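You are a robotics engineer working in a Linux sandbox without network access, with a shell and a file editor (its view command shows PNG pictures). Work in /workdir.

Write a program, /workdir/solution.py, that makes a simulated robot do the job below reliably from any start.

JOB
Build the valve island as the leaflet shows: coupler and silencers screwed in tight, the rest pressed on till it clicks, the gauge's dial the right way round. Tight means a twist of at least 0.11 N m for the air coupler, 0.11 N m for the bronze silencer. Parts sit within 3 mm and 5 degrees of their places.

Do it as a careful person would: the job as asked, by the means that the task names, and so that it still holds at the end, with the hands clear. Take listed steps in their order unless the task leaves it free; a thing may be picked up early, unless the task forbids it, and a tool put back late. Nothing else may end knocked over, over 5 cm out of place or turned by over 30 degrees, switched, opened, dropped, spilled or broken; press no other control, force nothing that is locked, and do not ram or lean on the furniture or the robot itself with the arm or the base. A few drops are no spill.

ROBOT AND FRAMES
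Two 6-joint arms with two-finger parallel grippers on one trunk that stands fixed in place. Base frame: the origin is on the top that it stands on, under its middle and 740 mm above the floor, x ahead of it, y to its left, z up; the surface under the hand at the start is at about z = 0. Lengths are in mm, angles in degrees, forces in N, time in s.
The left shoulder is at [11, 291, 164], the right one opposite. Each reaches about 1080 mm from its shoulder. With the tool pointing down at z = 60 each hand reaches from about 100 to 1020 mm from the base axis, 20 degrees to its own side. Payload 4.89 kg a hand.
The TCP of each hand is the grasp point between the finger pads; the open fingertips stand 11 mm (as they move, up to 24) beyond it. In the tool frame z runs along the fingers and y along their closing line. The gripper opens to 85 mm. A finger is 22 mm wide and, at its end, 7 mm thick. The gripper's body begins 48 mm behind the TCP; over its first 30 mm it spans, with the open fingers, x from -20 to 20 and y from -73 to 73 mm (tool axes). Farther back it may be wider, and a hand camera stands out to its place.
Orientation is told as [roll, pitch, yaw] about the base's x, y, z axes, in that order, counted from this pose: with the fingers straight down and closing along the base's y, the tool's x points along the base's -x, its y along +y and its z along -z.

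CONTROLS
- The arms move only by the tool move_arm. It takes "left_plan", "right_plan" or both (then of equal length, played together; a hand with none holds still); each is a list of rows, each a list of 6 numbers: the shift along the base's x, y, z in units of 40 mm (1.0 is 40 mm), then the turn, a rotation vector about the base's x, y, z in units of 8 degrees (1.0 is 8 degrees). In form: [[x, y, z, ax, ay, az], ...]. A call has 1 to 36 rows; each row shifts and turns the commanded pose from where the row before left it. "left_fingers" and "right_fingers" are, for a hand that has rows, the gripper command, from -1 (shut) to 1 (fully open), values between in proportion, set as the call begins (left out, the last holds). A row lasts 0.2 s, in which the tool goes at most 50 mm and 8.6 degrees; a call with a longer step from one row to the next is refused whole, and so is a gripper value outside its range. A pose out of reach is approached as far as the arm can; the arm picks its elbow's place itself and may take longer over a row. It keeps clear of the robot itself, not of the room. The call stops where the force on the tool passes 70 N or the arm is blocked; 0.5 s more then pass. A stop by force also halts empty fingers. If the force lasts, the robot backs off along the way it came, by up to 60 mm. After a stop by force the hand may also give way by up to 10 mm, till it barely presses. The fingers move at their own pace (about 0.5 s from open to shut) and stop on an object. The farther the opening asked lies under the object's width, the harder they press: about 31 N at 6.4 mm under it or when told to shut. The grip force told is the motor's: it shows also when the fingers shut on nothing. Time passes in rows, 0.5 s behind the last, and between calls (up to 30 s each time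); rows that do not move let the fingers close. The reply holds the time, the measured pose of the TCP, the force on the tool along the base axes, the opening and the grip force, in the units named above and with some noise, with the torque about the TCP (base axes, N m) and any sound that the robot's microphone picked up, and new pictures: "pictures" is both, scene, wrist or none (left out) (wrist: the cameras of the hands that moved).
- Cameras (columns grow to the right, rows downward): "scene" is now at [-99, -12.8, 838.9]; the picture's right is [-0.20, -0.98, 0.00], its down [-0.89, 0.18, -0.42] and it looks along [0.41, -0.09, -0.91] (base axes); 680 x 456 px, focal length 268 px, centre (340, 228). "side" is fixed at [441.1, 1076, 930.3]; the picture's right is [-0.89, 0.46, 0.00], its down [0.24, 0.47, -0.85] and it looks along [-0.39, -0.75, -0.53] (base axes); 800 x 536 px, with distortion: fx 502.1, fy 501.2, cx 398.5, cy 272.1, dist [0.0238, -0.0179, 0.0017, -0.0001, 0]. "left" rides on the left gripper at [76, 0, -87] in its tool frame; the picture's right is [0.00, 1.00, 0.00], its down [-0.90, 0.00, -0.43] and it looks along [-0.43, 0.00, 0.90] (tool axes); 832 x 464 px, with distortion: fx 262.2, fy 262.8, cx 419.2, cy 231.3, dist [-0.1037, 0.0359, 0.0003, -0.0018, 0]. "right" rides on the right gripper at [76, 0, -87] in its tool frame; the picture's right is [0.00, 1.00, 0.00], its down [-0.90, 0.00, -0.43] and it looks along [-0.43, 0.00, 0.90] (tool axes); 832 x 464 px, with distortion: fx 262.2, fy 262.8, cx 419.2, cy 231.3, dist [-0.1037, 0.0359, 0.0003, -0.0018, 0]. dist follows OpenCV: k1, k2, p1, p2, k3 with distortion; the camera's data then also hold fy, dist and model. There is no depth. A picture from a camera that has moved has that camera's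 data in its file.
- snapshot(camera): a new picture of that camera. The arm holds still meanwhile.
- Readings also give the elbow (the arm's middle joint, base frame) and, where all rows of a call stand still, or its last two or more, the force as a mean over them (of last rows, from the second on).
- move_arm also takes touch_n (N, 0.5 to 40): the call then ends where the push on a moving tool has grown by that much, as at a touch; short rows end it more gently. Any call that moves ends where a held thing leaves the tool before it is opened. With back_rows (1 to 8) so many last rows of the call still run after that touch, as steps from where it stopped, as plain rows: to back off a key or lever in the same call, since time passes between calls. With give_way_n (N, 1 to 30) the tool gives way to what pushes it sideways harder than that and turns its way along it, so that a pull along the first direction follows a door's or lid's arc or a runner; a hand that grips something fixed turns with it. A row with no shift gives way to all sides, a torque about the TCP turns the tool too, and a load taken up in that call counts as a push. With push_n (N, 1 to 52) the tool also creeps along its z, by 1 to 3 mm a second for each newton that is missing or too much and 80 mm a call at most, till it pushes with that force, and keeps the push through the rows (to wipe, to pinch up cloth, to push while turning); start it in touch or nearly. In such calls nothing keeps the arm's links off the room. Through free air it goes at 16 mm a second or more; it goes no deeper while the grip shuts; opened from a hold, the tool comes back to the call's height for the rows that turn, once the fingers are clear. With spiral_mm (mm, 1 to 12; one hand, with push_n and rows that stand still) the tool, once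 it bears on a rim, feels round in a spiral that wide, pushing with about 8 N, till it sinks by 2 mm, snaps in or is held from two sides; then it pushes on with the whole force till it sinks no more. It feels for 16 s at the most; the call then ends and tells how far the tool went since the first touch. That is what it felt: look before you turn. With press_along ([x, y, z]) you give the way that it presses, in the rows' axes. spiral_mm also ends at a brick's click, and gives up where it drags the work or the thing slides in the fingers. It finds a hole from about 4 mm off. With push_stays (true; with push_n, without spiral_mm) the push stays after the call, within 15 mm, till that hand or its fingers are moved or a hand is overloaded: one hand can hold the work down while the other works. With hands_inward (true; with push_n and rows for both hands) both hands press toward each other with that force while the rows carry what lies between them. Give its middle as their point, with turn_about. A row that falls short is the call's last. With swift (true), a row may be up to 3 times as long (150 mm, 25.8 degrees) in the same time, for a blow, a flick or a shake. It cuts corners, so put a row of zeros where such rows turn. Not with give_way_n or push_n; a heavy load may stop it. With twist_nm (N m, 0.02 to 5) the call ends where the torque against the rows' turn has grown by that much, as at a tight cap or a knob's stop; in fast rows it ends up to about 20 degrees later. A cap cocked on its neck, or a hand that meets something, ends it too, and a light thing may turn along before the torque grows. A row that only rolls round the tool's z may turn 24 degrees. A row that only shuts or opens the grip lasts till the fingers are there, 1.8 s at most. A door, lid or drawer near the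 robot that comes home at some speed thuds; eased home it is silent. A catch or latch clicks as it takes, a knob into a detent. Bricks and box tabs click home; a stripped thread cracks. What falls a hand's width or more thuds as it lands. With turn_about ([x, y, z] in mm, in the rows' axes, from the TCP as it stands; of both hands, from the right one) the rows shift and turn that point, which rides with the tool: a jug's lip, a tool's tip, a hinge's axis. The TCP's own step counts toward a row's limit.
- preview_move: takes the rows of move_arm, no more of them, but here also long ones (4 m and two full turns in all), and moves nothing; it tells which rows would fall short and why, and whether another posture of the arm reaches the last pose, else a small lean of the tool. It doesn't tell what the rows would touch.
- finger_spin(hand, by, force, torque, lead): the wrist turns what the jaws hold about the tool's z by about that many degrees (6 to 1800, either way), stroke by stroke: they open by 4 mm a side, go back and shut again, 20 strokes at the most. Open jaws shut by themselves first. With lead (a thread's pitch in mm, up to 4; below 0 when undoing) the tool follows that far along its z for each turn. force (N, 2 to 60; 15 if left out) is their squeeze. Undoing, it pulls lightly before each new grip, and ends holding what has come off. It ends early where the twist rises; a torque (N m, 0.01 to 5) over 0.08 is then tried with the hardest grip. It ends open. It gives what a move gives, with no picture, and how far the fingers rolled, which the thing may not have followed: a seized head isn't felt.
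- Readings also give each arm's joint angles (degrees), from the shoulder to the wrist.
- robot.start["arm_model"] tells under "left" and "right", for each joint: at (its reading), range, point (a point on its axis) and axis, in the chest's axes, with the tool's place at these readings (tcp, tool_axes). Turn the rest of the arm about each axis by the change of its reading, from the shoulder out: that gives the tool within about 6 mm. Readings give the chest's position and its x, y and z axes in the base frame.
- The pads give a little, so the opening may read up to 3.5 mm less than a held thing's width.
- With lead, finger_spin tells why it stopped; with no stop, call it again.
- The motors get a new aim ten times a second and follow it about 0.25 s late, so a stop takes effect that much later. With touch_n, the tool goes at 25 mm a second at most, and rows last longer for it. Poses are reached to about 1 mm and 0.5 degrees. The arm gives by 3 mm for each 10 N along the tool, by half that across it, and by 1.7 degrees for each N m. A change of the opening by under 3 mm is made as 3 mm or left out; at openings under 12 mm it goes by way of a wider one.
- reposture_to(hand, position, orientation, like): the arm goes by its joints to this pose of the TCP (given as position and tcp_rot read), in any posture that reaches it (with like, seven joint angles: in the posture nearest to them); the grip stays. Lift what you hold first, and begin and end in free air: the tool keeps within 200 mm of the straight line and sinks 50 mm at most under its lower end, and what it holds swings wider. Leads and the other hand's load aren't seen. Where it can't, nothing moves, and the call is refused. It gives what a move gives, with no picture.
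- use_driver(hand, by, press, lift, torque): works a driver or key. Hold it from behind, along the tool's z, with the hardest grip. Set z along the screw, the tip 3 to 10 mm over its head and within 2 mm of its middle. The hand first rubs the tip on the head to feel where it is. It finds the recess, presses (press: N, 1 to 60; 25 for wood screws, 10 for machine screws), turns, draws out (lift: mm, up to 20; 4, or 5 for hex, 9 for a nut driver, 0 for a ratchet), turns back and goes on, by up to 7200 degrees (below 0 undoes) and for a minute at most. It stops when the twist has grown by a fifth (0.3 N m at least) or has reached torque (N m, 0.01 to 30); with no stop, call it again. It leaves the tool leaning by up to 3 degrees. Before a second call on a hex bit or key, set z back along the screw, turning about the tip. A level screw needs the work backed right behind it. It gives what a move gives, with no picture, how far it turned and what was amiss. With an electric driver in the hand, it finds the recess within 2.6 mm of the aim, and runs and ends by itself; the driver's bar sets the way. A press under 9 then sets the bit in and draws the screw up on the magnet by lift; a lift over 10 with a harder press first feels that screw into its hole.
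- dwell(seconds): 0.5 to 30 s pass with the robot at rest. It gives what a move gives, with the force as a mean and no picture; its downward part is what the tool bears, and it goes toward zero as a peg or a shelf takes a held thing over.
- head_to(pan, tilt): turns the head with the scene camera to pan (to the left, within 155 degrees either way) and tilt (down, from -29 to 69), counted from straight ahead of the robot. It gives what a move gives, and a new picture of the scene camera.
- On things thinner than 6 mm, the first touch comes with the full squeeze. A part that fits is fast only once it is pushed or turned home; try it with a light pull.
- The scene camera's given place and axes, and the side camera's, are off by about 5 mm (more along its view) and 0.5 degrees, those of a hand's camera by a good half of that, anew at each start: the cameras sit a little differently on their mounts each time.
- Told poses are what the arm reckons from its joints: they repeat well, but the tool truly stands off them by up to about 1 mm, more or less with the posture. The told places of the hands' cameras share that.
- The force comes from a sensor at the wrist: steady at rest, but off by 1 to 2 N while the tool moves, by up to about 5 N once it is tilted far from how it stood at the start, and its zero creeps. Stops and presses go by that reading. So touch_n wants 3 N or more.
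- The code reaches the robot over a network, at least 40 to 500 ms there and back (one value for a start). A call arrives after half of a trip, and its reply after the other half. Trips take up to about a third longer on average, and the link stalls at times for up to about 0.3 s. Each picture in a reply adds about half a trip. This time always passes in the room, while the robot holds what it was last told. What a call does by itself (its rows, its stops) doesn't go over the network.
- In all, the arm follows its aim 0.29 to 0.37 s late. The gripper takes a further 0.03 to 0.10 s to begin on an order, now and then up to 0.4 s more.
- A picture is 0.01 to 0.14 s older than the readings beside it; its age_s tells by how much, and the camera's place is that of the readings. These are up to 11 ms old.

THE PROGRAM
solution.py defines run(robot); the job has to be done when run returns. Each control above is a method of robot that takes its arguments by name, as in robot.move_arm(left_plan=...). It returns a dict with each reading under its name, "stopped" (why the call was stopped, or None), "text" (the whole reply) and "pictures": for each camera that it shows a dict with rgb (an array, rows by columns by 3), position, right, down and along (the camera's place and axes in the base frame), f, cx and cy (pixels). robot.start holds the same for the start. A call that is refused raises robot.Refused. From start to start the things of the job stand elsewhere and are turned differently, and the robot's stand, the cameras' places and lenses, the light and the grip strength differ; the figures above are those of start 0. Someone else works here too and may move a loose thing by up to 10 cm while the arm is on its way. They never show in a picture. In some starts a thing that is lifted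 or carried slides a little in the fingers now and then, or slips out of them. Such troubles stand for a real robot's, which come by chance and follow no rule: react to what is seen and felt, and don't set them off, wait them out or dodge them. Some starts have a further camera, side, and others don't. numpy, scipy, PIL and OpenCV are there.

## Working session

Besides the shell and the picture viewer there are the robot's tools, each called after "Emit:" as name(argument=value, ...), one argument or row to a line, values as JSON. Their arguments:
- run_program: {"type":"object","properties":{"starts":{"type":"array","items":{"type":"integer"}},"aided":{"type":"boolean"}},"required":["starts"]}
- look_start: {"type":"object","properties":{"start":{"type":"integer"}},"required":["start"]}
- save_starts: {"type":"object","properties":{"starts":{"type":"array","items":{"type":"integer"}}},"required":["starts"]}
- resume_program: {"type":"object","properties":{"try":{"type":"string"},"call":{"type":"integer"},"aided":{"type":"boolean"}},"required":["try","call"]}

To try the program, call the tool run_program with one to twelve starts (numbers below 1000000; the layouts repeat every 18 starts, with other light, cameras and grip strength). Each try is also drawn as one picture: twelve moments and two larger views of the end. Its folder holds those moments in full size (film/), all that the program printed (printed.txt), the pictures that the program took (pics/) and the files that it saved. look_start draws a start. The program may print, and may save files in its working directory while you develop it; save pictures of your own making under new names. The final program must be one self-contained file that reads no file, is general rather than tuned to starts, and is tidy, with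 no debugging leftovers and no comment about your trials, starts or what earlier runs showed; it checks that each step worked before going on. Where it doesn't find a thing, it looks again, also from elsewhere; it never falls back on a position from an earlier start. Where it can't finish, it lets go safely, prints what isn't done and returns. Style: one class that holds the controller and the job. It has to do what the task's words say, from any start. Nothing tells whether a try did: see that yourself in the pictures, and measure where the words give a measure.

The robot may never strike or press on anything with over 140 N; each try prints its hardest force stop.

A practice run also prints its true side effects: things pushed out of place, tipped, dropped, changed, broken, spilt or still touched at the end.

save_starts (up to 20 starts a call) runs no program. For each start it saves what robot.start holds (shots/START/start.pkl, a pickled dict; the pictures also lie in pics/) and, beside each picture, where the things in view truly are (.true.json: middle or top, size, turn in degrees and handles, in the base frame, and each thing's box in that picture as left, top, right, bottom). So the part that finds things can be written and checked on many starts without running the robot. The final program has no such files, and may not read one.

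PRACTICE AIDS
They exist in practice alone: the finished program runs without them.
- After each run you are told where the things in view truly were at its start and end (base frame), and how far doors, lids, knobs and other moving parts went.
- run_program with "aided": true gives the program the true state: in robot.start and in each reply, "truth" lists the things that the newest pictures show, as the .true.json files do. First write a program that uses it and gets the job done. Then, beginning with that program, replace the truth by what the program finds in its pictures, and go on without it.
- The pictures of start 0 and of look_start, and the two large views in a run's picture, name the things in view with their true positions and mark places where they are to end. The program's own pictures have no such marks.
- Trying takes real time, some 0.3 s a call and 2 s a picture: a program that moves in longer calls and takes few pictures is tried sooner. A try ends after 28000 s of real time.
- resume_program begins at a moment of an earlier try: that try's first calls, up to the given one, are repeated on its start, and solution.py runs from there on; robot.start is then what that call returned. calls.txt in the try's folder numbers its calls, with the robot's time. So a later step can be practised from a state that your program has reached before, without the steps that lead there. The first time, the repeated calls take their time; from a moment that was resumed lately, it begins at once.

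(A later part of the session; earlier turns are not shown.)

View /workdir/v/a.png

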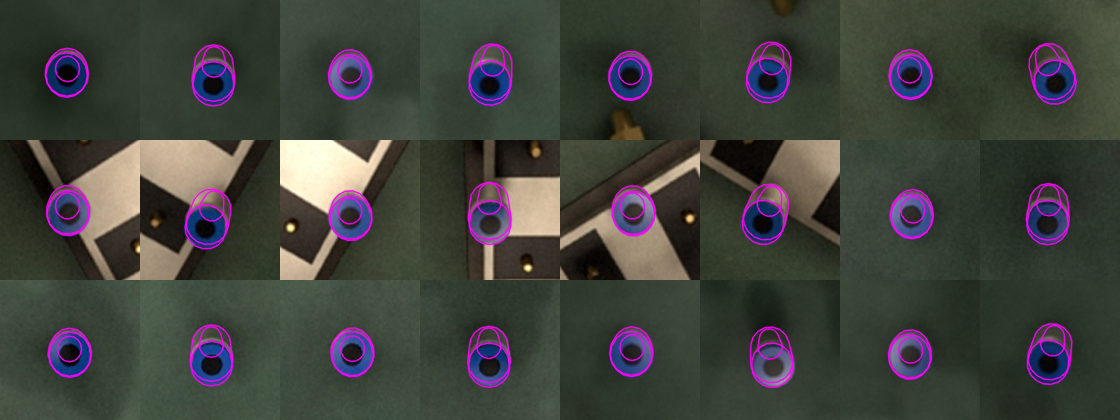

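```bash
cd /workdir; ls; wc -l src/*; cat build.sh; cat src/a_geo.py
```

```text
__pycache__
ba0.py
build.sh
cams3.pkl
data.py
ex1.py
fails
geo.py
inv.pkl
kin0.py
lib0.py
lib1.py
m2.py
meas.py
mkinv.py
mock.py
o1.txt
o2.txt
pics
r4.sh
r8.sh
rp.sh
runs
selffit.py
selffit2.py
sh.py
sheet.py
shots
solution.py
src
start0
t1.py
t10.py
t2.py
t3.py
t4.py
t5.py
t6.py
t7.py
t8.py
t9.py
tp.py
tq.py
tr.py
ts.py
v
vw.py
  225 src/a_geo.py
  133 src/b_model.py
  341 src/c_vision.py
  332 src/d_ctrl.py
  291 src/e_job.py
   19 src/x_arm.py
   33 src/x_drop.py
   67 src/x_log.py
   37 src/x_survey.py
 1478 total
#!/bin/bash
cd /workdir/src; cat a_geo.py b_model.py c_vision.py d_ctrl.py $(ls e_job.py 2>/dev/null) "$@" > ../solution.py; python -m py_compile ../solution.py
"""Builds the valve island: coupler, silencers, valves, fittings and gauge, in that order.

Lengths are in mm, angles in degrees. Poses are 4 x 4 matrices in the base frame, and the helpers
take whole stacks of them. A part's frame has its origin at its foot and z toward its top.
"""
import itertools
import math
from types import SimpleNamespace as Record

import cv2
import numpy as np
from scipy.ndimage import map_coordinates
from scipy.optimize import least_squares, minimize
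from scipy.spatial.transform import Rotation

# ---------------------------------------------------------------------------------------------
# Poses
# ---------------------------------------------------------------------------------------------

UP = np.array([0.0, 0.0, 1.0])
TOOL_DOWN = np.diag([-1.0, 1.0, -1.0, 1.0])


def length(v):
    return np.linalg.norm(v, axis=-1)


def dot(a, b):
    return (a * b).sum(-1)


def grid(*axes):
    """Every combination of the axes' values, as one flat array for each axis."""
    return [a.ravel() for a in np.meshgrid(*[np.asarray(a, float) for a in axes], indexing="ij")]


def shift(x=0.0, y=0.0, z=0.0):
    offset = np.stack(np.broadcast_arrays(x, y, z), -1)
    pose = np.tile(np.eye(4), offset.shape[:-1] + (1, 1))
    pose[..., :3, 3] = offset
    return pose


def turn(axis, degrees):
    angle = np.radians(degrees)
    i, j = {"x": (1, 2), "y": (2, 0), "z": (0, 1)}[axis]
    pose = np.tile(np.eye(4), np.shape(angle) + (1, 1))
    pose[..., i, i] = pose[..., j, j] = np.cos(angle)
    pose[..., j, i], pose[..., i, j] = np.sin(angle), -np.sin(angle)
    return pose


def from_axes(x, y, z, origin):
    pose = shift(*np.moveaxis(np.asarray(origin, float), -1, 0))
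    pose[..., :3, :3] = np.stack([x, y, z], -1)
    return pose


def inverse(pose):
    return np.linalg.inv(pose)


def place_of(pose):
    return pose[..., :3, 3]


def carried(pose, points):
    """Points of a pose's frame, told in the frame that the pose is given in."""
    return np.asarray(points, float) @ np.swapaxes(pose[..., :3, :3], -1, -2) + pose[..., None, :3, 3]


def bearing(v):
    return np.degrees(np.arctan2(v[..., 1], v[..., 0]))


def step_between(a, b):
    """Shift and rotation vector that lead from pose a to pose b."""
    rotation = Rotation.from_matrix(b[..., :3, :3] @ np.swapaxes(a[..., :3, :3], -1, -2))
    return place_of(b) - place_of(a), rotation.as_rotvec(degrees=True)


def solid(pose, low, high):
    """A box between two corners in a pose's frame."""
    low, high = np.array(low, float), np.array(high, float)
    return Record(pose=pose @ shift(*(low + high) / 2), half=(high - low) / 2)


def corners(box):
    return carried(box.pose, np.stack(grid((-1, 1), (-1, 1), (-1, 1)), -1) * box.half)


def distance_to(box, points):
    """Signed distance of points from a box."""
    over = np.abs((points - place_of(box.pose)) @ box.pose[:3, :3]) - box.half
    return length(np.maximum(over, 0)) + np.minimum(over.max(-1), 0)


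def capsule_gap(a, b):
    """Distance between two capsules, each (one end, other end, radius)."""
    u, v, w = a[1] - a[0], b[1] - b[0], a[0] - b[0]
    uu, vv, uv, uw, vw = dot(u, u), dot(v, v), dot(u, v), dot(u, w), dot(v, w)
    s = np.clip((uv * vw - uw * vv) / (uu * vv - uv * uv + 1e-6), 0, 1)
    t = np.clip((uv * s + vw) / vv, 0, 1)
    s = np.clip((uv * t - uw) / uu, 0, 1)
    return length(w + u * s[..., None] - v * t[..., None]) - a[2] - b[2]


# ---------------------------------------------------------------------------------------------
# The robot
# ---------------------------------------------------------------------------------------------

MIRROR = {"right": 1.0, "left": -1.0}
OTHER = {"right": "left", "left": "right"}
SHOULDER = {"right": np.array([60.0, -420.0, 164.0]), "left": np.array([60.0, 420.0, 164.0])}
UPPER_ARM, FOREARM, WRIST_SIDE, WRIST_AHEAD, TOOL_LENGTH = 425.0, 392.0, 134.0, 100.0, 242.0
JOINT_LOW = np.array([-168, -90, 18, -62, 32, -170])
JOINT_HIGH = np.array([168, 108, 157.5, 268, 143, 170])
PARKED = np.array([85.0, -20, 46, 26, 90, 0])
MAST = [(np.array(a, float), np.array(b, float), radius) for a, b, radius in (
    ((-30, 0, 0), (0, 0, 40), 55), ((0, 0, 80), (55, 0, 80), 32), ((0, 0, 90), (-150, 0, 800), 40))]
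CAMERA_IN_TOOL = from_axes([0, 1, 0], [-0.9033, 0, -0.4291], [-0.4291, 0, 0.9033], [76, 0, -87])
PAD_HALF_WIDTH, FULLY_OPEN = 11.0, 85.0
# What the controller keeps between the links of one arm: (fixed end, moving end, distance).
OWN_GAPS = [(a, b, gap)
            for a in ("column", "shoulder", "upper arm")
            for b, gap in (("forearm", 40), ("wrist 1", 42), ("wrist 2", 42), ("wrist 3", 42),
                           ("knuckles", 42), ("finger 1", 33), ("finger 2", 33), ("camera", 33))
            if (a, b) != ("upper arm", "forearm")]
# The links as rows of balls: how many, and from where to where along each capsule (its ends are 0 and 1).
LINK_BALLS = (("upper arm", 7, 0, 1.1), ("elbow", 3, 0, 1), ("forearm", 10, 0, 1.09), ("wrist 1", 4, -0.07, 1),
              ("wrist 2", 5, -0.12, 1), ("wrist 3", 4, -0.07, 1))


def arm_shape(hand, joints, gap=FULLY_OPEN):
    """The TCP's pose and the links, as capsules, at these joint angles."""
    q = np.radians(np.asarray(joints, float))[..., None]
    turned, raised, bent, pitched, swung, rolled = np.moveaxis(q, -2, 0)
    ahead = np.cos(turned) * [1, 0, 0] + np.sin(turned) * [0, MIRROR[hand], 0]
    side = -np.sin(turned) * [1, 0, 0] + np.cos(turned) * [0, MIRROR[hand], 0]

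    def leaning(angle):
        return np.sin(angle) * ahead + np.cos(angle) * UP

    upper, fore = leaning(raised), leaning(raised + bent)
    wrist_up, wrist_ahead = leaning(raised + bent - pitched), leaning(raised + bent - pitched + np.pi / 2)
    base = SHOULDER[hand] + 0 * ahead
    shoulder, elbow = base + 138 * side, base + UPPER_ARM * upper + 7 * side
    wrist_1 = elbow + FOREARM * fore
    wrist_2 = wrist_1 + (WRIST_SIDE - 7) * side
    wrist_3 = wrist_2 + WRIST_AHEAD * wrist_ahead
    z = np.cos(swung) * side - np.sin(swung) * wrist_up
    x = np.sin(rolled) * (np.sin(swung) * side + np.cos(swung) * wrist_up) - np.cos(rolled) * wrist_ahead
    y = np.cross(z, x)
    tcp = wrist_3 + TOOL_LENGTH * z
    links = {"column": (base - 164 * UP, base + 20 * UP, 62),
             "shoulder": (shoulder - 100 * side, shoulder + 20 * side, 60),
             "upper arm": (shoulder, shoulder + 400 * upper, 50),
             "elbow": (elbow + 20 * side, elbow + 140 * side, 55),
             "forearm": (elbow + 10 * fore, wrist_1, 38),
             "wrist 1": (wrist_1 - 20 * side, wrist_2, 40),
             "wrist 2": (wrist_2 - 10 * wrist_ahead, wrist_3 + 10 * wrist_ahead, 40),
             "wrist 3": (wrist_3 - 20 * z, tcp - 95 * z, 40),
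             "knuckles": (tcp - 65 * z - 55 * y, tcp - 65 * z + 55 * y, 20),
             "finger 1": (tcp - 50 * z - (30 + 0.3 * gap) * y, tcp - (5.5 + gap / 2) * y, 14),
             "finger 2": (tcp - 50 * z + (30 + 0.3 * gap) * y, tcp + (5.5 + gap / 2) * y, 14),
             "camera": (tcp - 100 * z + 30 * x, tcp - 100 * z + 80 * x, 24)}
    return from_axes(x, y, z, tcp), links


def joints_for(hand, pose):
    """Joint angles, elbow up, for poses of the TCP; NaN where the arm can't take the pose."""
    mirror = np.array([1, MIRROR[hand], 1])
    x, z = pose[..., :3, 0] * mirror, pose[..., :3, 2] * mirror
    wrist = (place_of(pose) - SHOULDER[hand]) * mirror - TOOL_LENGTH * z
    with np.errstate(invalid="ignore", divide="ignore"):
        turned = np.arctan2(wrist[..., 1], wrist[..., 0]) - np.arcsin(WRIST_SIDE / length(wrist[..., :2]))
        ahead = np.stack([np.cos(turned), np.sin(turned), 0 * turned], -1)
        side = np.cross(UP, ahead)
        swung = np.arccos(dot(z, side))[..., None]
        pitch = np.arctan2(-dot(z, ahead), -z[..., 2])[..., None]
        wrist_up = np.sin(pitch) * ahead + np.cos(pitch) * UP
        wrist_ahead = np.cos(pitch) * ahead - np.sin(pitch) * UP
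        wrist = wrist - WRIST_AHEAD * wrist_ahead
        out, high = dot(wrist, ahead), wrist[..., 2]
        bent = np.arccos((out ** 2 + high ** 2 - UPPER_ARM ** 2 - FOREARM ** 2) / (2 * UPPER_ARM * FOREARM))
        raised = np.arctan2(out, high) - np.arctan2(FOREARM * np.sin(bent), UPPER_ARM + FOREARM * np.cos(bent))
        rolled = np.arctan2(dot(x, np.sin(swung) * side + np.cos(swung) * wrist_up), -dot(x, wrist_ahead))
        q = np.degrees(np.stack([turned, raised, bent, raised + bent - pitch[..., 0], swung[..., 0], rolled], -1))
        q = (q - JOINT_LOW) % 360 + JOINT_LOW
        return np.where((q <= JOINT_HIGH).all(-1, keepdims=True), q, np.nan)


def fingertip(gap):
    """How far the fingertips stand beyond the TCP at this opening."""
    return math.sqrt(57.5 ** 2 - (gap / 2 - 5.7) ** 2) - 33


def hand_balls(gap):
    """The hand as balls (x, y, z, radius) in the tool frame; all but the pads with room to spare."""
    tip, pad = fingertip(gap), gap / 2
    across = np.linspace(-PAD_HALF_WIDTH, PAD_HALF_WIDTH, 5)
    groups = [grid(across, (pad, pad + 7.5), (tip, tip - 6), (0,)),
              grid(across[::4], (pad, pad + 7.5), tip - np.arange(12, 40, 6), (0,)),
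              grid((-7.5, 0, 7.5), (pad + 13.5,), tip - np.arange(7, 42, 7), (0,)),
              grid((-8, 8), (pad + 8, pad + 22), (tip - 49,), (13,)),
              grid((-9, 9), (pad / 2 + 38,), (tip / 2 - 64,), (16,)),
              grid((-9, 9), (12, 34, 56), (-62, -82), (16,)),
              grid((-46,), (9,), (-92, -113), (16,)),
              grid((60, 74, 90), (10,), (-93, -107), (17,)),
              grid((0,), (10,), (-95, -125), (36,))]
    half = np.concatenate([np.stack(group, -1) for group in groups])
    return np.concatenate([half, half * [1, -1, 1, 1]])


def joint_path(hand, waypoints):
    """Joint angles along straight lines through the waypoints, one for each row of a move."""
    path = [waypoints[0]]
    for a, b in zip(waypoints, waypoints[1:]):
        poses, _ = arm_shape(hand, np.linspace(a, b, 21))
        moved, turned = step_between(poses[:-1], poses[1:])
        rows = max(20 * length(moved).max() / 46, 20 * length(turned).max() / 8, np.abs(b - a).max() / 9, 1)
        path.extend(np.linspace(a, b, math.ceil(rows) + 1)[1:])
```

```bash
cd /workdir; cat src/b_model.py
```

```text
# ---------------------------------------------------------------------------------------------
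# The work: the bench, told in the manifold's frame, and the parts
# ---------------------------------------------------------------------------------------------

HERE = np.eye(4)
MANIFOLD_TOP, RACK_TOP = 36.0, 20.0
STATIONS = (100, 50, 0, -50, -100)
MANIFOLD = solid(HERE, (-56, -166, 0), (56, 166, MANIFOLD_TOP))
RACK = solid(HERE, (-92, -347, 0), (72, -213, RACK_TOP))
GASKETS = [solid(shift(20, y, MANIFOLD_TOP), (-32, -12, 0), (32, 12, 0.5)) for y in STATIONS]
PINS = [solid(shift(20, y, MANIFOLD_TOP), (-23, -5, 0), (20, 5, 10)) for y in STATIONS]
FOOT = [solid(HERE, (-65, -172, 0), (65, 172, 8))] + [solid(shift(x, y), (-9, -8, 0), (9, 8, 6))
                                                      for x in (-39, 39) for y in (-180, 180)]
# The manifold's ports (x, y and radius) and the rack's holes.
PORTS = np.array([(34, 148, 5.15), (-34, 148, 6.55), (-32, -148, 6.55), (34, -148, 6.55)]
                 + [(-40, y, 5.15) for y in STATIONS])
RACK_HOLES = np.array([(x, y - 280, RACK_TOP) for x, row in ((52, (47, 0, -47)), (-10, (40, 0, -47)),
                                                             (-70, (40, 0, -40))) for y in row])
# Kept out of: the wall behind the bench and the work places at either side.
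SURROUNDINGS = [solid(HERE, (425, -1500, 0), (600, 1500, 1500)), solid(HERE, (-400, -1400, 0), (450, -720, 130)),
                solid(HERE, (-41, 450, 0), (-19, 540, 8)), solid(HERE, (-54, 465, 0), (-6, 525, 70)),
                solid(HERE, (-70, 598, 0), (70, 1200, 170)), solid(HERE, (180, 510, 0), (450, 1200, 280))]
# A leaflet stands like a tent: its width, the length of its face and how far that leans back.
LEAFLET_WIDTH, LEAFLET_FACE, LEAFLET_LEAN = 420.0, 300.0, 28.0
# The part of the bench where loose parts may lie.
BENCH = solid(HERE, (-355, -535, -1), (400, 590, 200))
# Searches of the bench, ever wider and nearer: two corners and the camera's distance.
SEARCHES = (((-300, -490), (300, 490), 310), ((-345, -525), (390, 580), 290), ((-345, -525), (390, 580), 210))

GREY, WHITE, BLACK, DULL, BRONZE, BLUE, GREEN, ORANGE = range(8)


def drum(colour, bottom, top, radius, top_radius=None, x=0.0):
    """A round piece of a part."""
    angle, end = grid(np.radians(np.arange(0, 360, 22.5)), (0, 1))
    radii = np.where(end > 0, top_radius or radius, radius)
    points = np.stack([x + radii * np.cos(angle), radii * np.sin(angle), bottom + end * (top - bottom)], -1)
    return Record(colour=colour, points=points, low=points.min(0), high=points.max(0))


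def block(colour, low, high):
    """A box-shaped piece of a part."""
    points = corners(solid(HERE, low, high))
    return Record(colour=colour, points=points, low=points.min(0), high=points.max(0))


def valve(name, colour):
    return Record(name=name + " valve", round=False, threaded=False, height=51.0, sinks=0.0,
                  pieces=[block(DULL, (-32, -12, 0), (32, 12, 12)), block(colour, (-32, -12, 12), (32, 12, 36)),
                          block(GREY, (-17, -10, 36), (3, 10, 36.2)), drum(BRONZE, 36, 36.5, 3.3, x=-24),
                          block(DULL, (6, -11.5, 36.2), (30.5, 11.5, 48)), drum(GREY, 48, 50.5, 5, x=18)],
                  key=1, marks=[(0, 0, 24), (-25, 0, 36)], crown=(-8, 0, 36), hold=(11, 36), widths=(24, 64),
                  rests=[(0, 0, 25.5), (90, 90, 12), (90, -90, 12), (90, 0, 32), (90, 180, 32)])


def round_part(name, pieces, key, hold, width, sinks, threaded=False, other_rests=()):
    height = pieces[-1].high[2]
    return Record(name=name, round=True, threaded=threaded, height=height, sinks=sinks, pieces=pieces, key=key,
                  marks=[(pieces[key].low + pieces[key].high) / 2], crown=(0, 0, height), hold=hold, widths=(width,),
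                  rests=[(0, 0, height / 2), (90, 180, width / 2), *other_rests])


# For each kind of part: its pieces from the foot up; the piece whose colour gives it away (key) and the
# points at which that colour shows best (marks); the stretch of its height that fingers can hold and its
# widths there; how it can rest (tilt, roll and the height of its middle); how deep it sinks into a hole.
ORANGE_VALVE, BLUE_VALVE, GREEN_VALVE = valve("orange", ORANGE), valve("blue", BLUE), valve("green", GREEN)
SILENCER = round_part("silencer", [drum(BRONZE, 0, 6.5, 6), drum(BRONZE, 6.5, 14.5, 10.3), drum(BRONZE, 14.5, 42, 10, 9)],
                      key=2, hold=(10, 40), width=20, sinks=7, threaded=True)
FITTING = round_part("fitting", [drum(BRONZE, 0, 11, 4.3, 5), drum(GREY, 11, 29, 8), drum(BLUE, 30, 34.5, 7.5)],
                     key=2, hold=(14, 30), width=16, sinks=11)
GAUGE = round_part("gauge", [drum(BRONZE, 0, 18, 5), drum(BLACK, 18, 37, 16.5), drum(WHITE, 37, 37.1, 15.2)],
                   key=2, hold=(20, 37), width=33, sinks=10.5)
COUPLER = round_part("coupler", [drum(BRONZE, 0, 6, 6), drum(GREY, 6, 26, 11.3), drum(GREY, 26, 47, 5.5)],
                     key=1, hold=(10, 26), width=22, sinks=6, threaded=True)
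KINDS = [ORANGE_VALVE, BLUE_VALVE, GREEN_VALVE, SILENCER, FITTING, GAUGE, COUPLER]
# The needle at rest, counted from the dial's twelve o'clock, which is the gauge's x axis.
NEEDLE_BEARING = 135.0

# The leaflet's steps: which part goes where on the manifold.
STEPS = ([(COUPLER, -34, 148), (SILENCER, -32, -148), (SILENCER, 34, -148)]
         + [(kind, 20, y) for kind, y in zip((ORANGE_VALVE, BLUE_VALVE, GREEN_VALVE, BLUE_VALVE, GREEN_VALVE), STATIONS)]
         + [(FITTING, -40, y) for y in STATIONS] + [(GAUGE, 34, 148)])
# The twist that threads are tightened to, well over the 0.11 N m asked for, and their pitch.
TIGHT, PITCH = 0.2, 1.5
# A thread is home after about three turns: one that stops much sooner is crossed, one that goes on hasn't caught.
LEAST_TURN, MOST_TURN = 800, 1500
# How high over a grasp or a place the hand begins and ends its straight way down and up.
HOVER = 55.0
# The room that the fingers keep to other things at a grasp, unless a part can't be had so.
LEAST_ROOM = 0.8


def grips_for(kind):
    """The ways to hold a part: the TCP's poses in the part's frame, and for each its width, lean and cost.

    The lean is the angle between the fingers and the part's axis. Leaning fingers reach as far round
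    the part as the bench allows when it lies there. Rough grips only serve to get it out of a corner.
    """
    low, high = kind.hold
    held = np.stack(grid((0,), (0,), np.arange(low, high + 1)), -1)
    if kind.round:
        sides = [(side, kind.widths[0], kind.widths[0] / 2) for side in range(0, 360 if kind is GAUGE else 1, 15)]
    else:
        sides = [(side, kind.widths[k % 2], kind.widths[1 - k % 2] / 2) for k, side in enumerate(range(0, 360, 90))]
    grips = []
    for (side, width, depth), lean, shallow in itertools.product(sides, np.arange(0, 181, 7.5), (0, 2.5)):
        sine, cosine = math.sin(math.radians(lean)), math.cos(math.radians(lean))
        beyond = min(depth - PAD_HALF_WIDTH * abs(cosine) - 1.8, 5) - shallow if sine > 0.3 else 0
        heights = np.arange(low, high + 1) + (shallow if sine <= 0.3 else 0)
        tips = turn("z", side) @ shift(-beyond, 0, heights) @ turn("y", lean) @ TOOL_DOWN
        on_pad = carried(inverse(tips), held)
        contact = np.clip(np.minimum(PAD_HALF_WIDTH - np.abs(on_pad[..., 0]), -on_pad[..., 2]) / 2, 0, 1)
        off_middle = np.abs((contact * held[:, 2]).sum(1) / (contact.sum(1) + 1e-9) - (low + high) / 2)
        best = (contact.sum(1) - 0.2 * off_middle).argmax()
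        if contact[best].sum() > 4.5:
            cost = 2 * max(12 - contact[best].sum(), 0) + shallow
            grips += [(shift(z=along) @ tips[best], width, lean, cost + abs(along), along != 0)
                      for along in ((0, -5, 5, -9, 9) if lean % 15 == 0 and sine > 0.8 else (0,))]
    for side, aside, skew, depth in itertools.product((0,) if kind.round else (90, 270), (0, -3.5, 3.5, -7, 7),
                                                      (0, -8, 8, -16, 16, -24, 24), (4, 1)):
        if abs(aside) + kind.height / 2 * math.sin(math.radians(abs(skew))) < 11.5:
            tip = (shift(0 if kind.round else 18, 0, kind.height / 2) @ turn("z", side) @ turn("y", 90)
                   @ TOOL_DOWN @ turn("z", 90 + skew) @ shift(aside, 0, depth))
            grips.append((tip, kind.height + 1, 90, 25 + abs(aside) + abs(skew) / 2 - depth, True))
    grips += [(tip @ turn("z", 180), *rest) for tip, *rest in grips]
    tips, widths, leans, costs, rough = map(np.array, zip(*grips))
    return Record(poses=tips @ shift(z=[-fingertip(width) for width in widths]), widths=widths, leans=leans,
                  costs=costs, rough=rough)


def alike(kind, pose):
    """All the poses in which a part is the same as in this one."""
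    return pose @ turn("z", np.arange(0, 360 if kind.round and kind is not GAUGE else 1, 15))
```

```bash
cd /workdir; cat src/c_vision.py
```

```text
# ---------------------------------------------------------------------------------------------
# Pictures
# ---------------------------------------------------------------------------------------------

# A hand camera's rows above this one are free of the fingers.
FREE_ROWS = 245


def make_view(picture):
    """A picture freed of its distortion, with the camera's told pose."""
    lens = np.array([[picture["f"], 0, picture["cx"]], [0, picture.get("fy", picture["f"]), picture["cy"]], [0, 0, 1]])
    rgb = np.ascontiguousarray(picture["rgb"])
    maps = cv2.initUndistortRectifyMap(lens, np.array(picture.get("dist", np.zeros(5)), float), None, lens,
                                       rgb.shape[1::-1], cv2.CV_32FC1)
    rgb = cv2.remap(rgb, *maps, cv2.INTER_CUBIC, borderMode=cv2.BORDER_REPLICATE)
    pose = from_axes(picture["right"], picture["down"], picture["along"], picture["position"])
    return Record(rgb=rgb, grey=rgb.astype(np.float32).mean(-1), lens=lens, told=pose, pose=pose)


def pixels(view, points):
    """Columns and rows at which points show."""
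    seen = (points - place_of(view.pose)) @ view.pose[:3, :3]
    return seen[..., :2] / np.maximum(seen[..., 2:], 1) * view.lens.diagonal()[:2] + view.lens[:2, 2]


def sample(view, image, points):
    """Values of an image of a view at a table of points; zero outside the picture."""
    return cv2.remap(image, pixels(view, points).astype(np.float32), None, cv2.INTER_LINEAR)


def plane(low, high, height, step):
    """A table of points on a level plane; x grows with the row and y with the column."""
    x, y = np.meshgrid(np.arange(low[0], high[0], step), np.arange(low[1], high[1], step), indexing="ij")
    return np.stack([x, y, np.full_like(x, height)], -1)


def match_manifold(view, low, high, yaws, step):
    """Best match of the manifold's bright top and dark gaskets in a region: (likeness, pose)."""
    table = plane(np.asarray(low) - 200.0, np.asarray(high) + 200.0, MANIFOLD_TOP, step)
    seen = np.log(sample(view, view.grey, table) + 30)
    patch = plane((-195.0, -195.0), (195.0, 195.0), MANIFOLD_TOP, step)
    best = (-1.0, None)
    for yaw in yaws:
        points = carried(turn("z", -yaw), patch)
        bright = (distance_to(MANIFOLD, points) <= 0) & (np.min([distance_to(g, points) for g in GASKETS], 0) > 0)
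        near = distance_to(MANIFOLD, points) < 18
        template = np.where(near, bright - bright[near].mean(), 0).astype(np.float32)
        mean, square = (cv2.matchTemplate(a, near.astype(np.float32), cv2.TM_CCORR) / near.sum()
                        for a in (seen, seen * seen))
        spread = np.sqrt(np.maximum(square - mean * mean, 0.01) * near.sum()) * np.linalg.norm(template)
        likeness = cv2.matchTemplate(seen, template, cv2.TM_CCORR) / spread
        row, column = np.unravel_index(likeness.argmax(), likeness.shape)
        if likeness.max() > best[0]:
            best = (likeness.max(), shift(*(table[row, column] - patch[0, 0])) @ turn("z", yaw))
    return best


def match_leaflet(view, around, spread):
    """Best match of a leaflet's bright face near a pose: (contrast, middle of its front edge)."""
    up, along = np.linspace(15, LEAFLET_FACE - 15, 8), np.linspace(-0.47, 0.47, 12) * LEAFLET_WIDTH

    def outline(out):
        sides = [grid((0,), along, (-out, -out, LEAFLET_FACE + out)),
                 grid((0,), (-LEAFLET_WIDTH / 2 - out, LEAFLET_WIDTH / 2 + out), up)]
        return carried(turn("y", LEAFLET_LEAN), np.concatenate([np.stack(side, -1) for side in sides]))

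    shade = np.log(view.grey + 20)
    for margin, (wide, yaw) in ((12, (spread, 15)), (7, (16, 4)), (4, (5, 1.5))):
        steps = np.linspace(-1, 1, 25 if wide == spread else 9)
        x, y, angle = grid(steps * wide, steps * wide, np.linspace(-yaw, yaw, 9))
        poses = around @ shift(x, y) @ turn("z", angle)
        inside, outside = (sample(view, shade, carried(poses, outline(out))) for out in (-margin, margin))
        contrast = np.where(outside > 0, np.clip(inside - outside, -0.8, 0.8), 0).mean(-1)
        around = poses[contrast.argmax()]
    return contrast.max(), around


def leaflet_solids(front):
    """The face of a standing leaflet and the room behind it."""
    half = LEAFLET_WIDTH / 2 + 5
    return [solid(front @ turn("y", LEAFLET_LEAN), (-4, -half, -100), (175, half, LEAFLET_FACE + 5))]


def find_port(view, middle, radius):
    """Column and row of the middle of a dark port that shows near a point, or None."""
    angle = np.linspace(0, 2 * np.pi, 40, endpoint=False)
    rays = np.stack([np.cos(angle), np.sin(angle), 0 * angle], -1)
    for reach in (3.5, 1.5, 1.5):
        radii = np.arange(radius - reach, radius + reach, 0.1)
        where = pixels(view, middle + rays[:, None] * radii[:, None])
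        if where.min() < 3 or (where + 4 > view.grey.shape[::-1]).any():
            return None
        rise = np.gradient(map_coordinates(view.grey, [where[..., 1], where[..., 0]], prefilter=False), axis=1)
        rim = middle[:2] + rays[:, :2] * radii[rise.argmax(1), None]
        fit = least_squares(lambda c: length(rim - c[:2]) - c[2], [*middle[:2], radius], loss="cauchy", f_scale=0.25)
        middle = np.append(fit.x[:2], middle[2])
    if np.mean(np.abs(fit.fun) < 0.4) < 0.75 or abs(fit.x[2] - radius) > 1:
        return None
    return pixels(view, middle)


def rays_meet(box, origin, rays):
    """Which of the rays from a point pass through a box before they reach the bench."""
    start = ((origin - place_of(box.pose)) @ box.pose[:3, :3]).astype(np.float32)
    near, far = 0, np.float32(origin[2]) / np.maximum(-rays[..., 2], 1e-3)
    for axis in range(3):
        way = rays @ box.pose[:3, axis].astype(np.float32) + np.float32(1e-9)
        a, b = (-box.half[axis] - start[axis]) / way, (box.half[axis] - start[axis]) / way
        near, far = np.maximum(near, np.minimum(a, b)), np.minimum(far, np.maximum(a, b))
    return near < far


def read_colours(view, manifold, screens, links):
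    """Gives a view of a hand's camera its votes: for each colour and pixel, from -1 (not so) to 1.

    Colours are judged against the mat's. Pixels that show the robot or one of the screens don't vote,
    and the fixture's own greys and blacks count for nothing.
    """
    rows, columns = np.mgrid[:FREE_ROWS, :view.rgb.shape[1]]
    rays = np.stack([columns, rows, np.ones_like(rows)], -1) @ (view.pose[:3, :3] @ inverse(view.lens)).T
    rays, origin = rays.astype(np.float32), place_of(view.pose)
    ground = origin + rays[::8, ::8] * (origin[2] / np.maximum(-rays[::8, ::8, 2:], 0.05))
    hidden = distance_to(placed(manifold, BENCH), ground) > 0
    for link in links:
        hidden |= capsule_gap((origin, ground, 0), link) < 14
    hidden = cv2.resize(hidden.astype(np.uint8), rays.shape[1::-1], interpolation=cv2.INTER_NEAREST) > 0
    hidden |= np.any([rays_meet(box, origin, rays) for box in screens], 0)
    fixture = np.any([rays_meet(placed(manifold, box), origin, rays) for box in [MANIFOLD, RACK] + FOOT], 0)
    fixture = cv2.dilate(fixture.astype(np.uint8), np.ones((3, 3))) > 0

    logs = np.log(cv2.GaussianBlur(view.rgb[:FREE_ROWS].astype(np.float32), (0, 0), 0.7) + 6)
    greenish = (logs[..., 1] > logs[..., 0] + 0.03) & (logs[..., 1] > logs[..., 2] + 0.03)
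    mat = greenish & ~fixture & ~hidden
    logs -= np.median(logs[mat] if mat.sum() > 2000 else logs.reshape(-1, 3), 0)
    red, blue, light = logs[..., 0] - logs[..., 1], logs[..., 2] - logs[..., 1], logs.mean(-1)

    def above(value, limit, soft):
        return np.clip((value - limit) / (2 * soft) + 0.5, 0, 1)

    bright = np.maximum(light, 0)
    share = np.zeros((8,) + light.shape, np.float32)
    share[BLUE] = above(blue - 0.7 * np.maximum(red, 0), 0.27, 0.1)
    share[GREEN] = above(0.35 * bright - red - blue, 0.36, 0.1) * above(-red, 0.03, 0.05) * above(-blue, 0, 0.05)
    share[ORANGE] = above(red + 0.25 * blue, 0.56, 0.08)
    share[BRONZE] = above(-blue, 0.14, 0.08) * above(red, 0.16, 0.08) * (1 - share[ORANGE])
    neutral = above(red + 0.1 * bright, 0.17, 0.06) * np.clip(1 - share.sum(0), 0, 1)
    share[GREY] = neutral * above(light, -0.75, 0.3)
    share[BLACK] = np.maximum(neutral * above(-light, 0.1, 0.4), above(-light, 1.2, 0.3))
    share[DULL] = np.maximum(neutral, above(-light, 0.7, 0.2) * (1 - share[BRONZE:].max(0)))
    metal = cv2.medianBlur(np.clip(60 * light + 60, 0, 255).astype(np.uint8), int(20000 / origin[2]) | 1) / 60 - 1
    share[WHITE] = neutral * np.where(fixture, above(light - metal, 0.15, 0.08), above(light, 0.4, 0.2))
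    view.votes = np.where(fixture, 1.3 * share - 0.3, 2 * share - 1)
    for colour, most in ((GREY, 0), (BLACK, 0), (DULL, 0), (WHITE, 0.3)):
        view.votes[colour][fixture] = (0.3 + most) * share[colour][fixture] - 0.3
    view.votes[:, hidden] = 0
    view.open, view.fixture, view.redness, view.light = ~hidden, fixture, red, light


def placed(pose, box):
    return Record(pose=pose @ box.pose, half=box.half)


def shows(view, point):
    """Whether a point, with some room round it, lies in the voting part of a view."""
    where = np.round(pixels(view, point + [[0, 0, 0], [14, 14, 15], [14, -14, 15], [-14, 14, 15], [-14, -14, 15]]))
    return (where >= 0).all() and (where < view.open.shape[::-1]).all() and view.open[int(where[0, 1]), int(where[0, 0])]


def part_pose(kind, state):
    """A part's pose from the place of its middle, its yaw, its tilt and its roll."""
    pose = np.eye(4)
    pose[:3, :3] = Rotation.from_euler("ZYZ", state[3:], degrees=True).as_matrix()
    pose[:3, 3] = state[:3] - pose[:3, 2] * kind.height / 2
    return pose


def cut_out(view, point, kind, size=160):
    """The votes round a part's place as a small view of their own."""
    around = pixels(view, point + (0.8 * kind.height + 14) * np.concatenate([np.eye(3), -np.eye(3)]))
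    middle = pixels(view, point)
    zoom = size / 2 / np.abs(around - middle).max()
    warp = np.column_stack([zoom * np.eye(2), size / 2 - zoom * middle])
    return Record(pose=view.pose, lens=np.vstack([warp, [0, 0, 1]]) @ view.lens, weight=1 / zoom ** 2,
                  votes=[cv2.warpAffine(votes, warp, (size, size)) for votes in view.votes],
                  seen=cv2.warpAffine(view.open.astype(np.float32), warp, (size, size)),
                  open=cv2.warpAffine((view.open & ~view.fixture).astype(np.float32), warp, (size, size)))


def outlines(view, kind, pose):
    """A part's pieces as seen in a view, nearest first, each with the mask of the pixels that show it."""
    eye = (place_of(view.pose) - place_of(pose)) @ pose[:3, 2]
    free = np.ones(view.open.shape, np.uint8)
    for piece in sorted(kind.pieces, key=lambda piece: max(piece.low[2] - eye, eye - piece.high[2])):
        hull = cv2.convexHull(np.round(16 * pixels(view, carried(pose, piece.points))).astype(np.int32))
        left = cv2.fillConvexPoly(free.copy(), hull, 0, shift=4)
        yield piece, free - left
        free = left


def support(views, kind, pose):
    """The sum of the votes for a part at a pose, in pixels."""
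    return sum(view.weight * cv2.mean(view.votes[piece.colour], mask)[0] * cv2.countNonZero(mask)
               for view in views for piece, mask in outlines(view, kind, pose))


def refine(views, kind, state, free, stride=2.5):
    """Adjusts the free numbers of a part's state to the votes: (support, state)."""
    steps = np.diag(stride * np.array([1, 1, 1, 3, 3, 3]))[list(free)]
    fit = minimize(lambda x: -support(views, kind, part_pose(kind, state + x @ steps)), np.zeros(len(steps)),
                   method="Nelder-Mead", options={"xatol": 0.04, "fatol": np.inf, "maxfev": 50 * len(steps),
                                                  "initial_simplex": np.vstack([np.eye(len(steps)), [-0.4] * len(steps)])})
    return -fit.fun, state + fit.x @ steps


def find_needle(views, pose):
    """Which way the red needle of an upright gauge points, and how clearly all the views show it."""
    dial = place_of(pose) + GAUGE.height * UP + np.linspace(4, 11, 8)[:, None, None] * turn("z", np.arange(360))[:, :3, 0]
    redness = np.array([sample(view, view.redness, dial).mean(0) for view in views])
    redness = (redness - np.median(redness, 1, keepdims=True)).min(0)
    near = redness.argmax() + np.arange(-20, 21)
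    weights = np.maximum(redness[near % 360] - redness.max() / 3, 0)
    bright = min(np.mean(sample(view, view.light, dial) > 0.3) for view in views) > 0.7
    return np.average(near, weights=weights + 1e-9), bright * (redness.max() - np.quantile(redness, 0.88))


def likeness(views, kind, pose):
    """How well a pose explains the views, up to 1: its own pixels agree, and those round it don't."""
    if kind is GAUGE and pose[2, 2] > 0.99:
        return min(4.5 * find_needle(views, pose)[1], 1)
    votes, area, whole_area, key_votes, key_area, around = 0.0, 1e-9, 0.0, 0.0, 1e-9, []
    colour = kind.pieces[kind.key].colour
    for view in (cut_out(view, carried(pose, [[0, 0, kind.height / 2]])[0], kind) for view in views):
        masks = list(outlines(view, kind, pose))
        for piece, mask in masks:
            counted = (view.open if piece.colour < BRONZE else view.seen)[mask > 0].sum() * view.weight
            given = view.votes[piece.colour][mask > 0].sum() * view.weight
            votes, area = votes + given, area + counted
            if piece.colour == colour:
                key_votes, key_area = key_votes + given, key_area + counted
        whole = sum(mask for _, mask in masks)
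        whole_area += cv2.countNonZero(whole) * view.weight
        ring = cv2.dilate(whole, np.ones((25, 25))) - cv2.dilate(whole, np.ones((11, 11)))
        around.append(cv2.mean(np.maximum(view.votes[colour], 0), ring)[0])
    return min(votes / max(area, 0.4 * whole_area), key_votes / key_area + 0.15, 1.1 - 1.5 * min(around))


def blank(views, kind, pose):
    """Takes the pixels that show a known part out of the vote."""
    for view in views:
        whole = sum(mask for _, mask in outlines(view, kind, pose))
        view.votes[:, cv2.dilate(whole, np.ones((3, 3))) > 0] = -0.2


def hints(view, kind, manifold):
    """Starting states for each patch of a kind's key colour in a view, in every way that it may rest."""
    key, origin = kind.pieces[kind.key], place_of(view.pose)
    size = np.sort(key.high - key.low)[1] * view.lens[0, 0] / origin[2]
    patches = cv2.GaussianBlur(np.maximum(view.votes[key.colour], 0), (0, 0), size / 3.5)
    peaks = patches >= np.maximum(cv2.dilate(patches, np.ones((int(size) | 1,) * 2)), 0.15 if kind is FITTING else 0.35)
    states = np.array([[0, 0, height, yaw, tilt, roll] for tilt, roll, height in kind.rests
                       for yaw in ((0,) if kind.round and not tilt else range(0, 360, 20))], float)
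    marks = np.concatenate([carried(part_pose(kind, state), kind.marks) for state in states])
    states = np.repeat(states, len(kind.marks), 0)
    for row, column in np.argwhere(peaks):
        ray = view.pose[:3, :3] @ inverse(view.lens) @ [column, row, 1]
        levels = [2 * box.half[2] for box in (MANIFOLD, RACK)
                  if distance_to(placed(manifold, box), origin + ray * (2 * box.half[2] + 10 - origin[2]) / ray[2]) < 12]
        for level in [0] + levels:
            moved = origin + ray * (marks[:, 2:] + level - origin[2]) / ray[2] - marks
            yield states + np.pad(moved, ((0, 0), (0, 3)))


def make_part(kind, pose, **more):
    return Record(kind=kind, pose=pose, solids=[solid(pose, piece.low, piece.high) for piece in kind.pieces], **more)


def middle_of(part):
    return place_of(part.pose) + part.pose[:3, 2] * part.kind.height / 2


def find_parts(views, manifold, wanted=lambda point: True, least=0.3):
    """The loose parts that the views show, each as a record of kind, pose, likeness and viewing distance."""
    found, fixture = [], [placed(manifold, box) for box in [MANIFOLD, RACK] + FOOT]
    holes = carried(manifold, RACK_HOLES)
    for kind in KINDS:
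        groups = [(length(states[0, :3] - place_of(view.pose)), states)
                  for view in views for states in hints(view, kind, manifold)]
        groups = [states for _, states in sorted(groups, key=lambda group: group[0])]
        if kind.round:
            groups += [np.array([[*hole + (kind.height / 2 - kind.sinks) * UP, 0, 0, 0]]) for hole in holes]
        taken, fits, tried = [box for part in found for box in part.solids], [], []
        for states in groups:
            point = states[:, :3].mean(0)
            seeing = sorted((view for view in views if shows(view, point)),
                            key=lambda view: length(point - place_of(view.pose)))[:3]
            known = len(states) > 1 and any(length(point - other) < 7 for other in tried)
            if seeing and wanted(point) and not known and all(distance_to(box, point) > 2 for box in taken):
                tried.append(point)
                fits += fit_part(seeing, kind, states, fixture + taken)
        for part in sorted(fits, key=lambda part: -part.score):
            on_a_hole = kind.round and length(holes - place_of(part.pose)).min() < 4.5
            if not on_a_hole and all(distance_to(box, middle_of(part)) > 2 for other in found for box in other.solids):
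                part.likeness = likeness(part.views, kind, part.pose)
                if part.likeness > least:
                    blank(views, kind, part.pose)
                    found.append(part)
    return found


def fit_part(views, kind, states, others):
    """The part that the best starting states lead to, in a list that is empty if the views don't bear it out."""
    cuts = [cut_out(view, states[:, :3].mean(0), kind) for view in views]
    scores = np.array([support(cuts[:1], kind, part_pose(kind, state)) for state in states])
    area = sum(cv2.countNonZero(mask) for _, mask in outlines(cuts[0], kind, part_pose(kind, states[scores.argmax()])))
    seeds = []
    for state in states[np.argsort(-scores)][np.sort(-scores) < -max(scores.max() - 0.3 * area * cuts[0].weight,
                                                                     -0.15 * area * cuts[0].weight)]:
        if all((np.abs((state - seed + 180) % 360 - 180)[3:] > (70, 1, 1)).any() for seed in seeds):
            seeds.append(state)
    fits = [refine(cuts, kind, seed, (0, 1) if kind.round and not seed[4] else (0, 1, 3)) for seed in seeds[:4]]
    # A valve on its end is rare, and needs better support to be believed.
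    score, state = max(fits, key=lambda fit: fit[0] * (0.85 if fit[1][4] and not kind.round and fit[1][5] % 180 == 0 else 1),
                       default=(0, None))
    if not fits or likeness(views, kind, part_pose(kind, state)) < 0.1:
        return []
    points = carried(part_pose(kind, state), np.concatenate([piece.points for piece in kind.pieces]))
    if len(states) == 1:
        if length(state[:2] - states[0, :2]) > 3:
            return []
    elif len(views) > 1 and kind is not GAUGE and min(distance_to(box, points).min() for box in others) < 3:
        # What touches something else may lean on it.
        free = range(5 if kind.round else 6)
        starts = [seed + [0, 0, 3, 0, lean, 0] for _, seed in fits if seed[4] for lean in (-30, 10)] + [state]
        leaning = max((refine(cuts, kind, start, free, 3) for start in starts), key=lambda fit: fit[0])
        leaning = refine(cuts, kind, leaning[1], free)
        if leaning[0] > 1.02 * score and (np.abs(leaning[1] - state)[4:] > 6).any():
            score, state = leaning
    if kind is GAUGE and not state[4]:
        state[3] = find_needle(views, part_pose(kind, state))[0] - NEEDLE_BEARING
    distances = length(state[:3] - np.array([place_of(view.pose) for view in views]))
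    return [make_part(kind, part_pose(kind, state), views=views, score=score / (distances ** -2).sum())]
```

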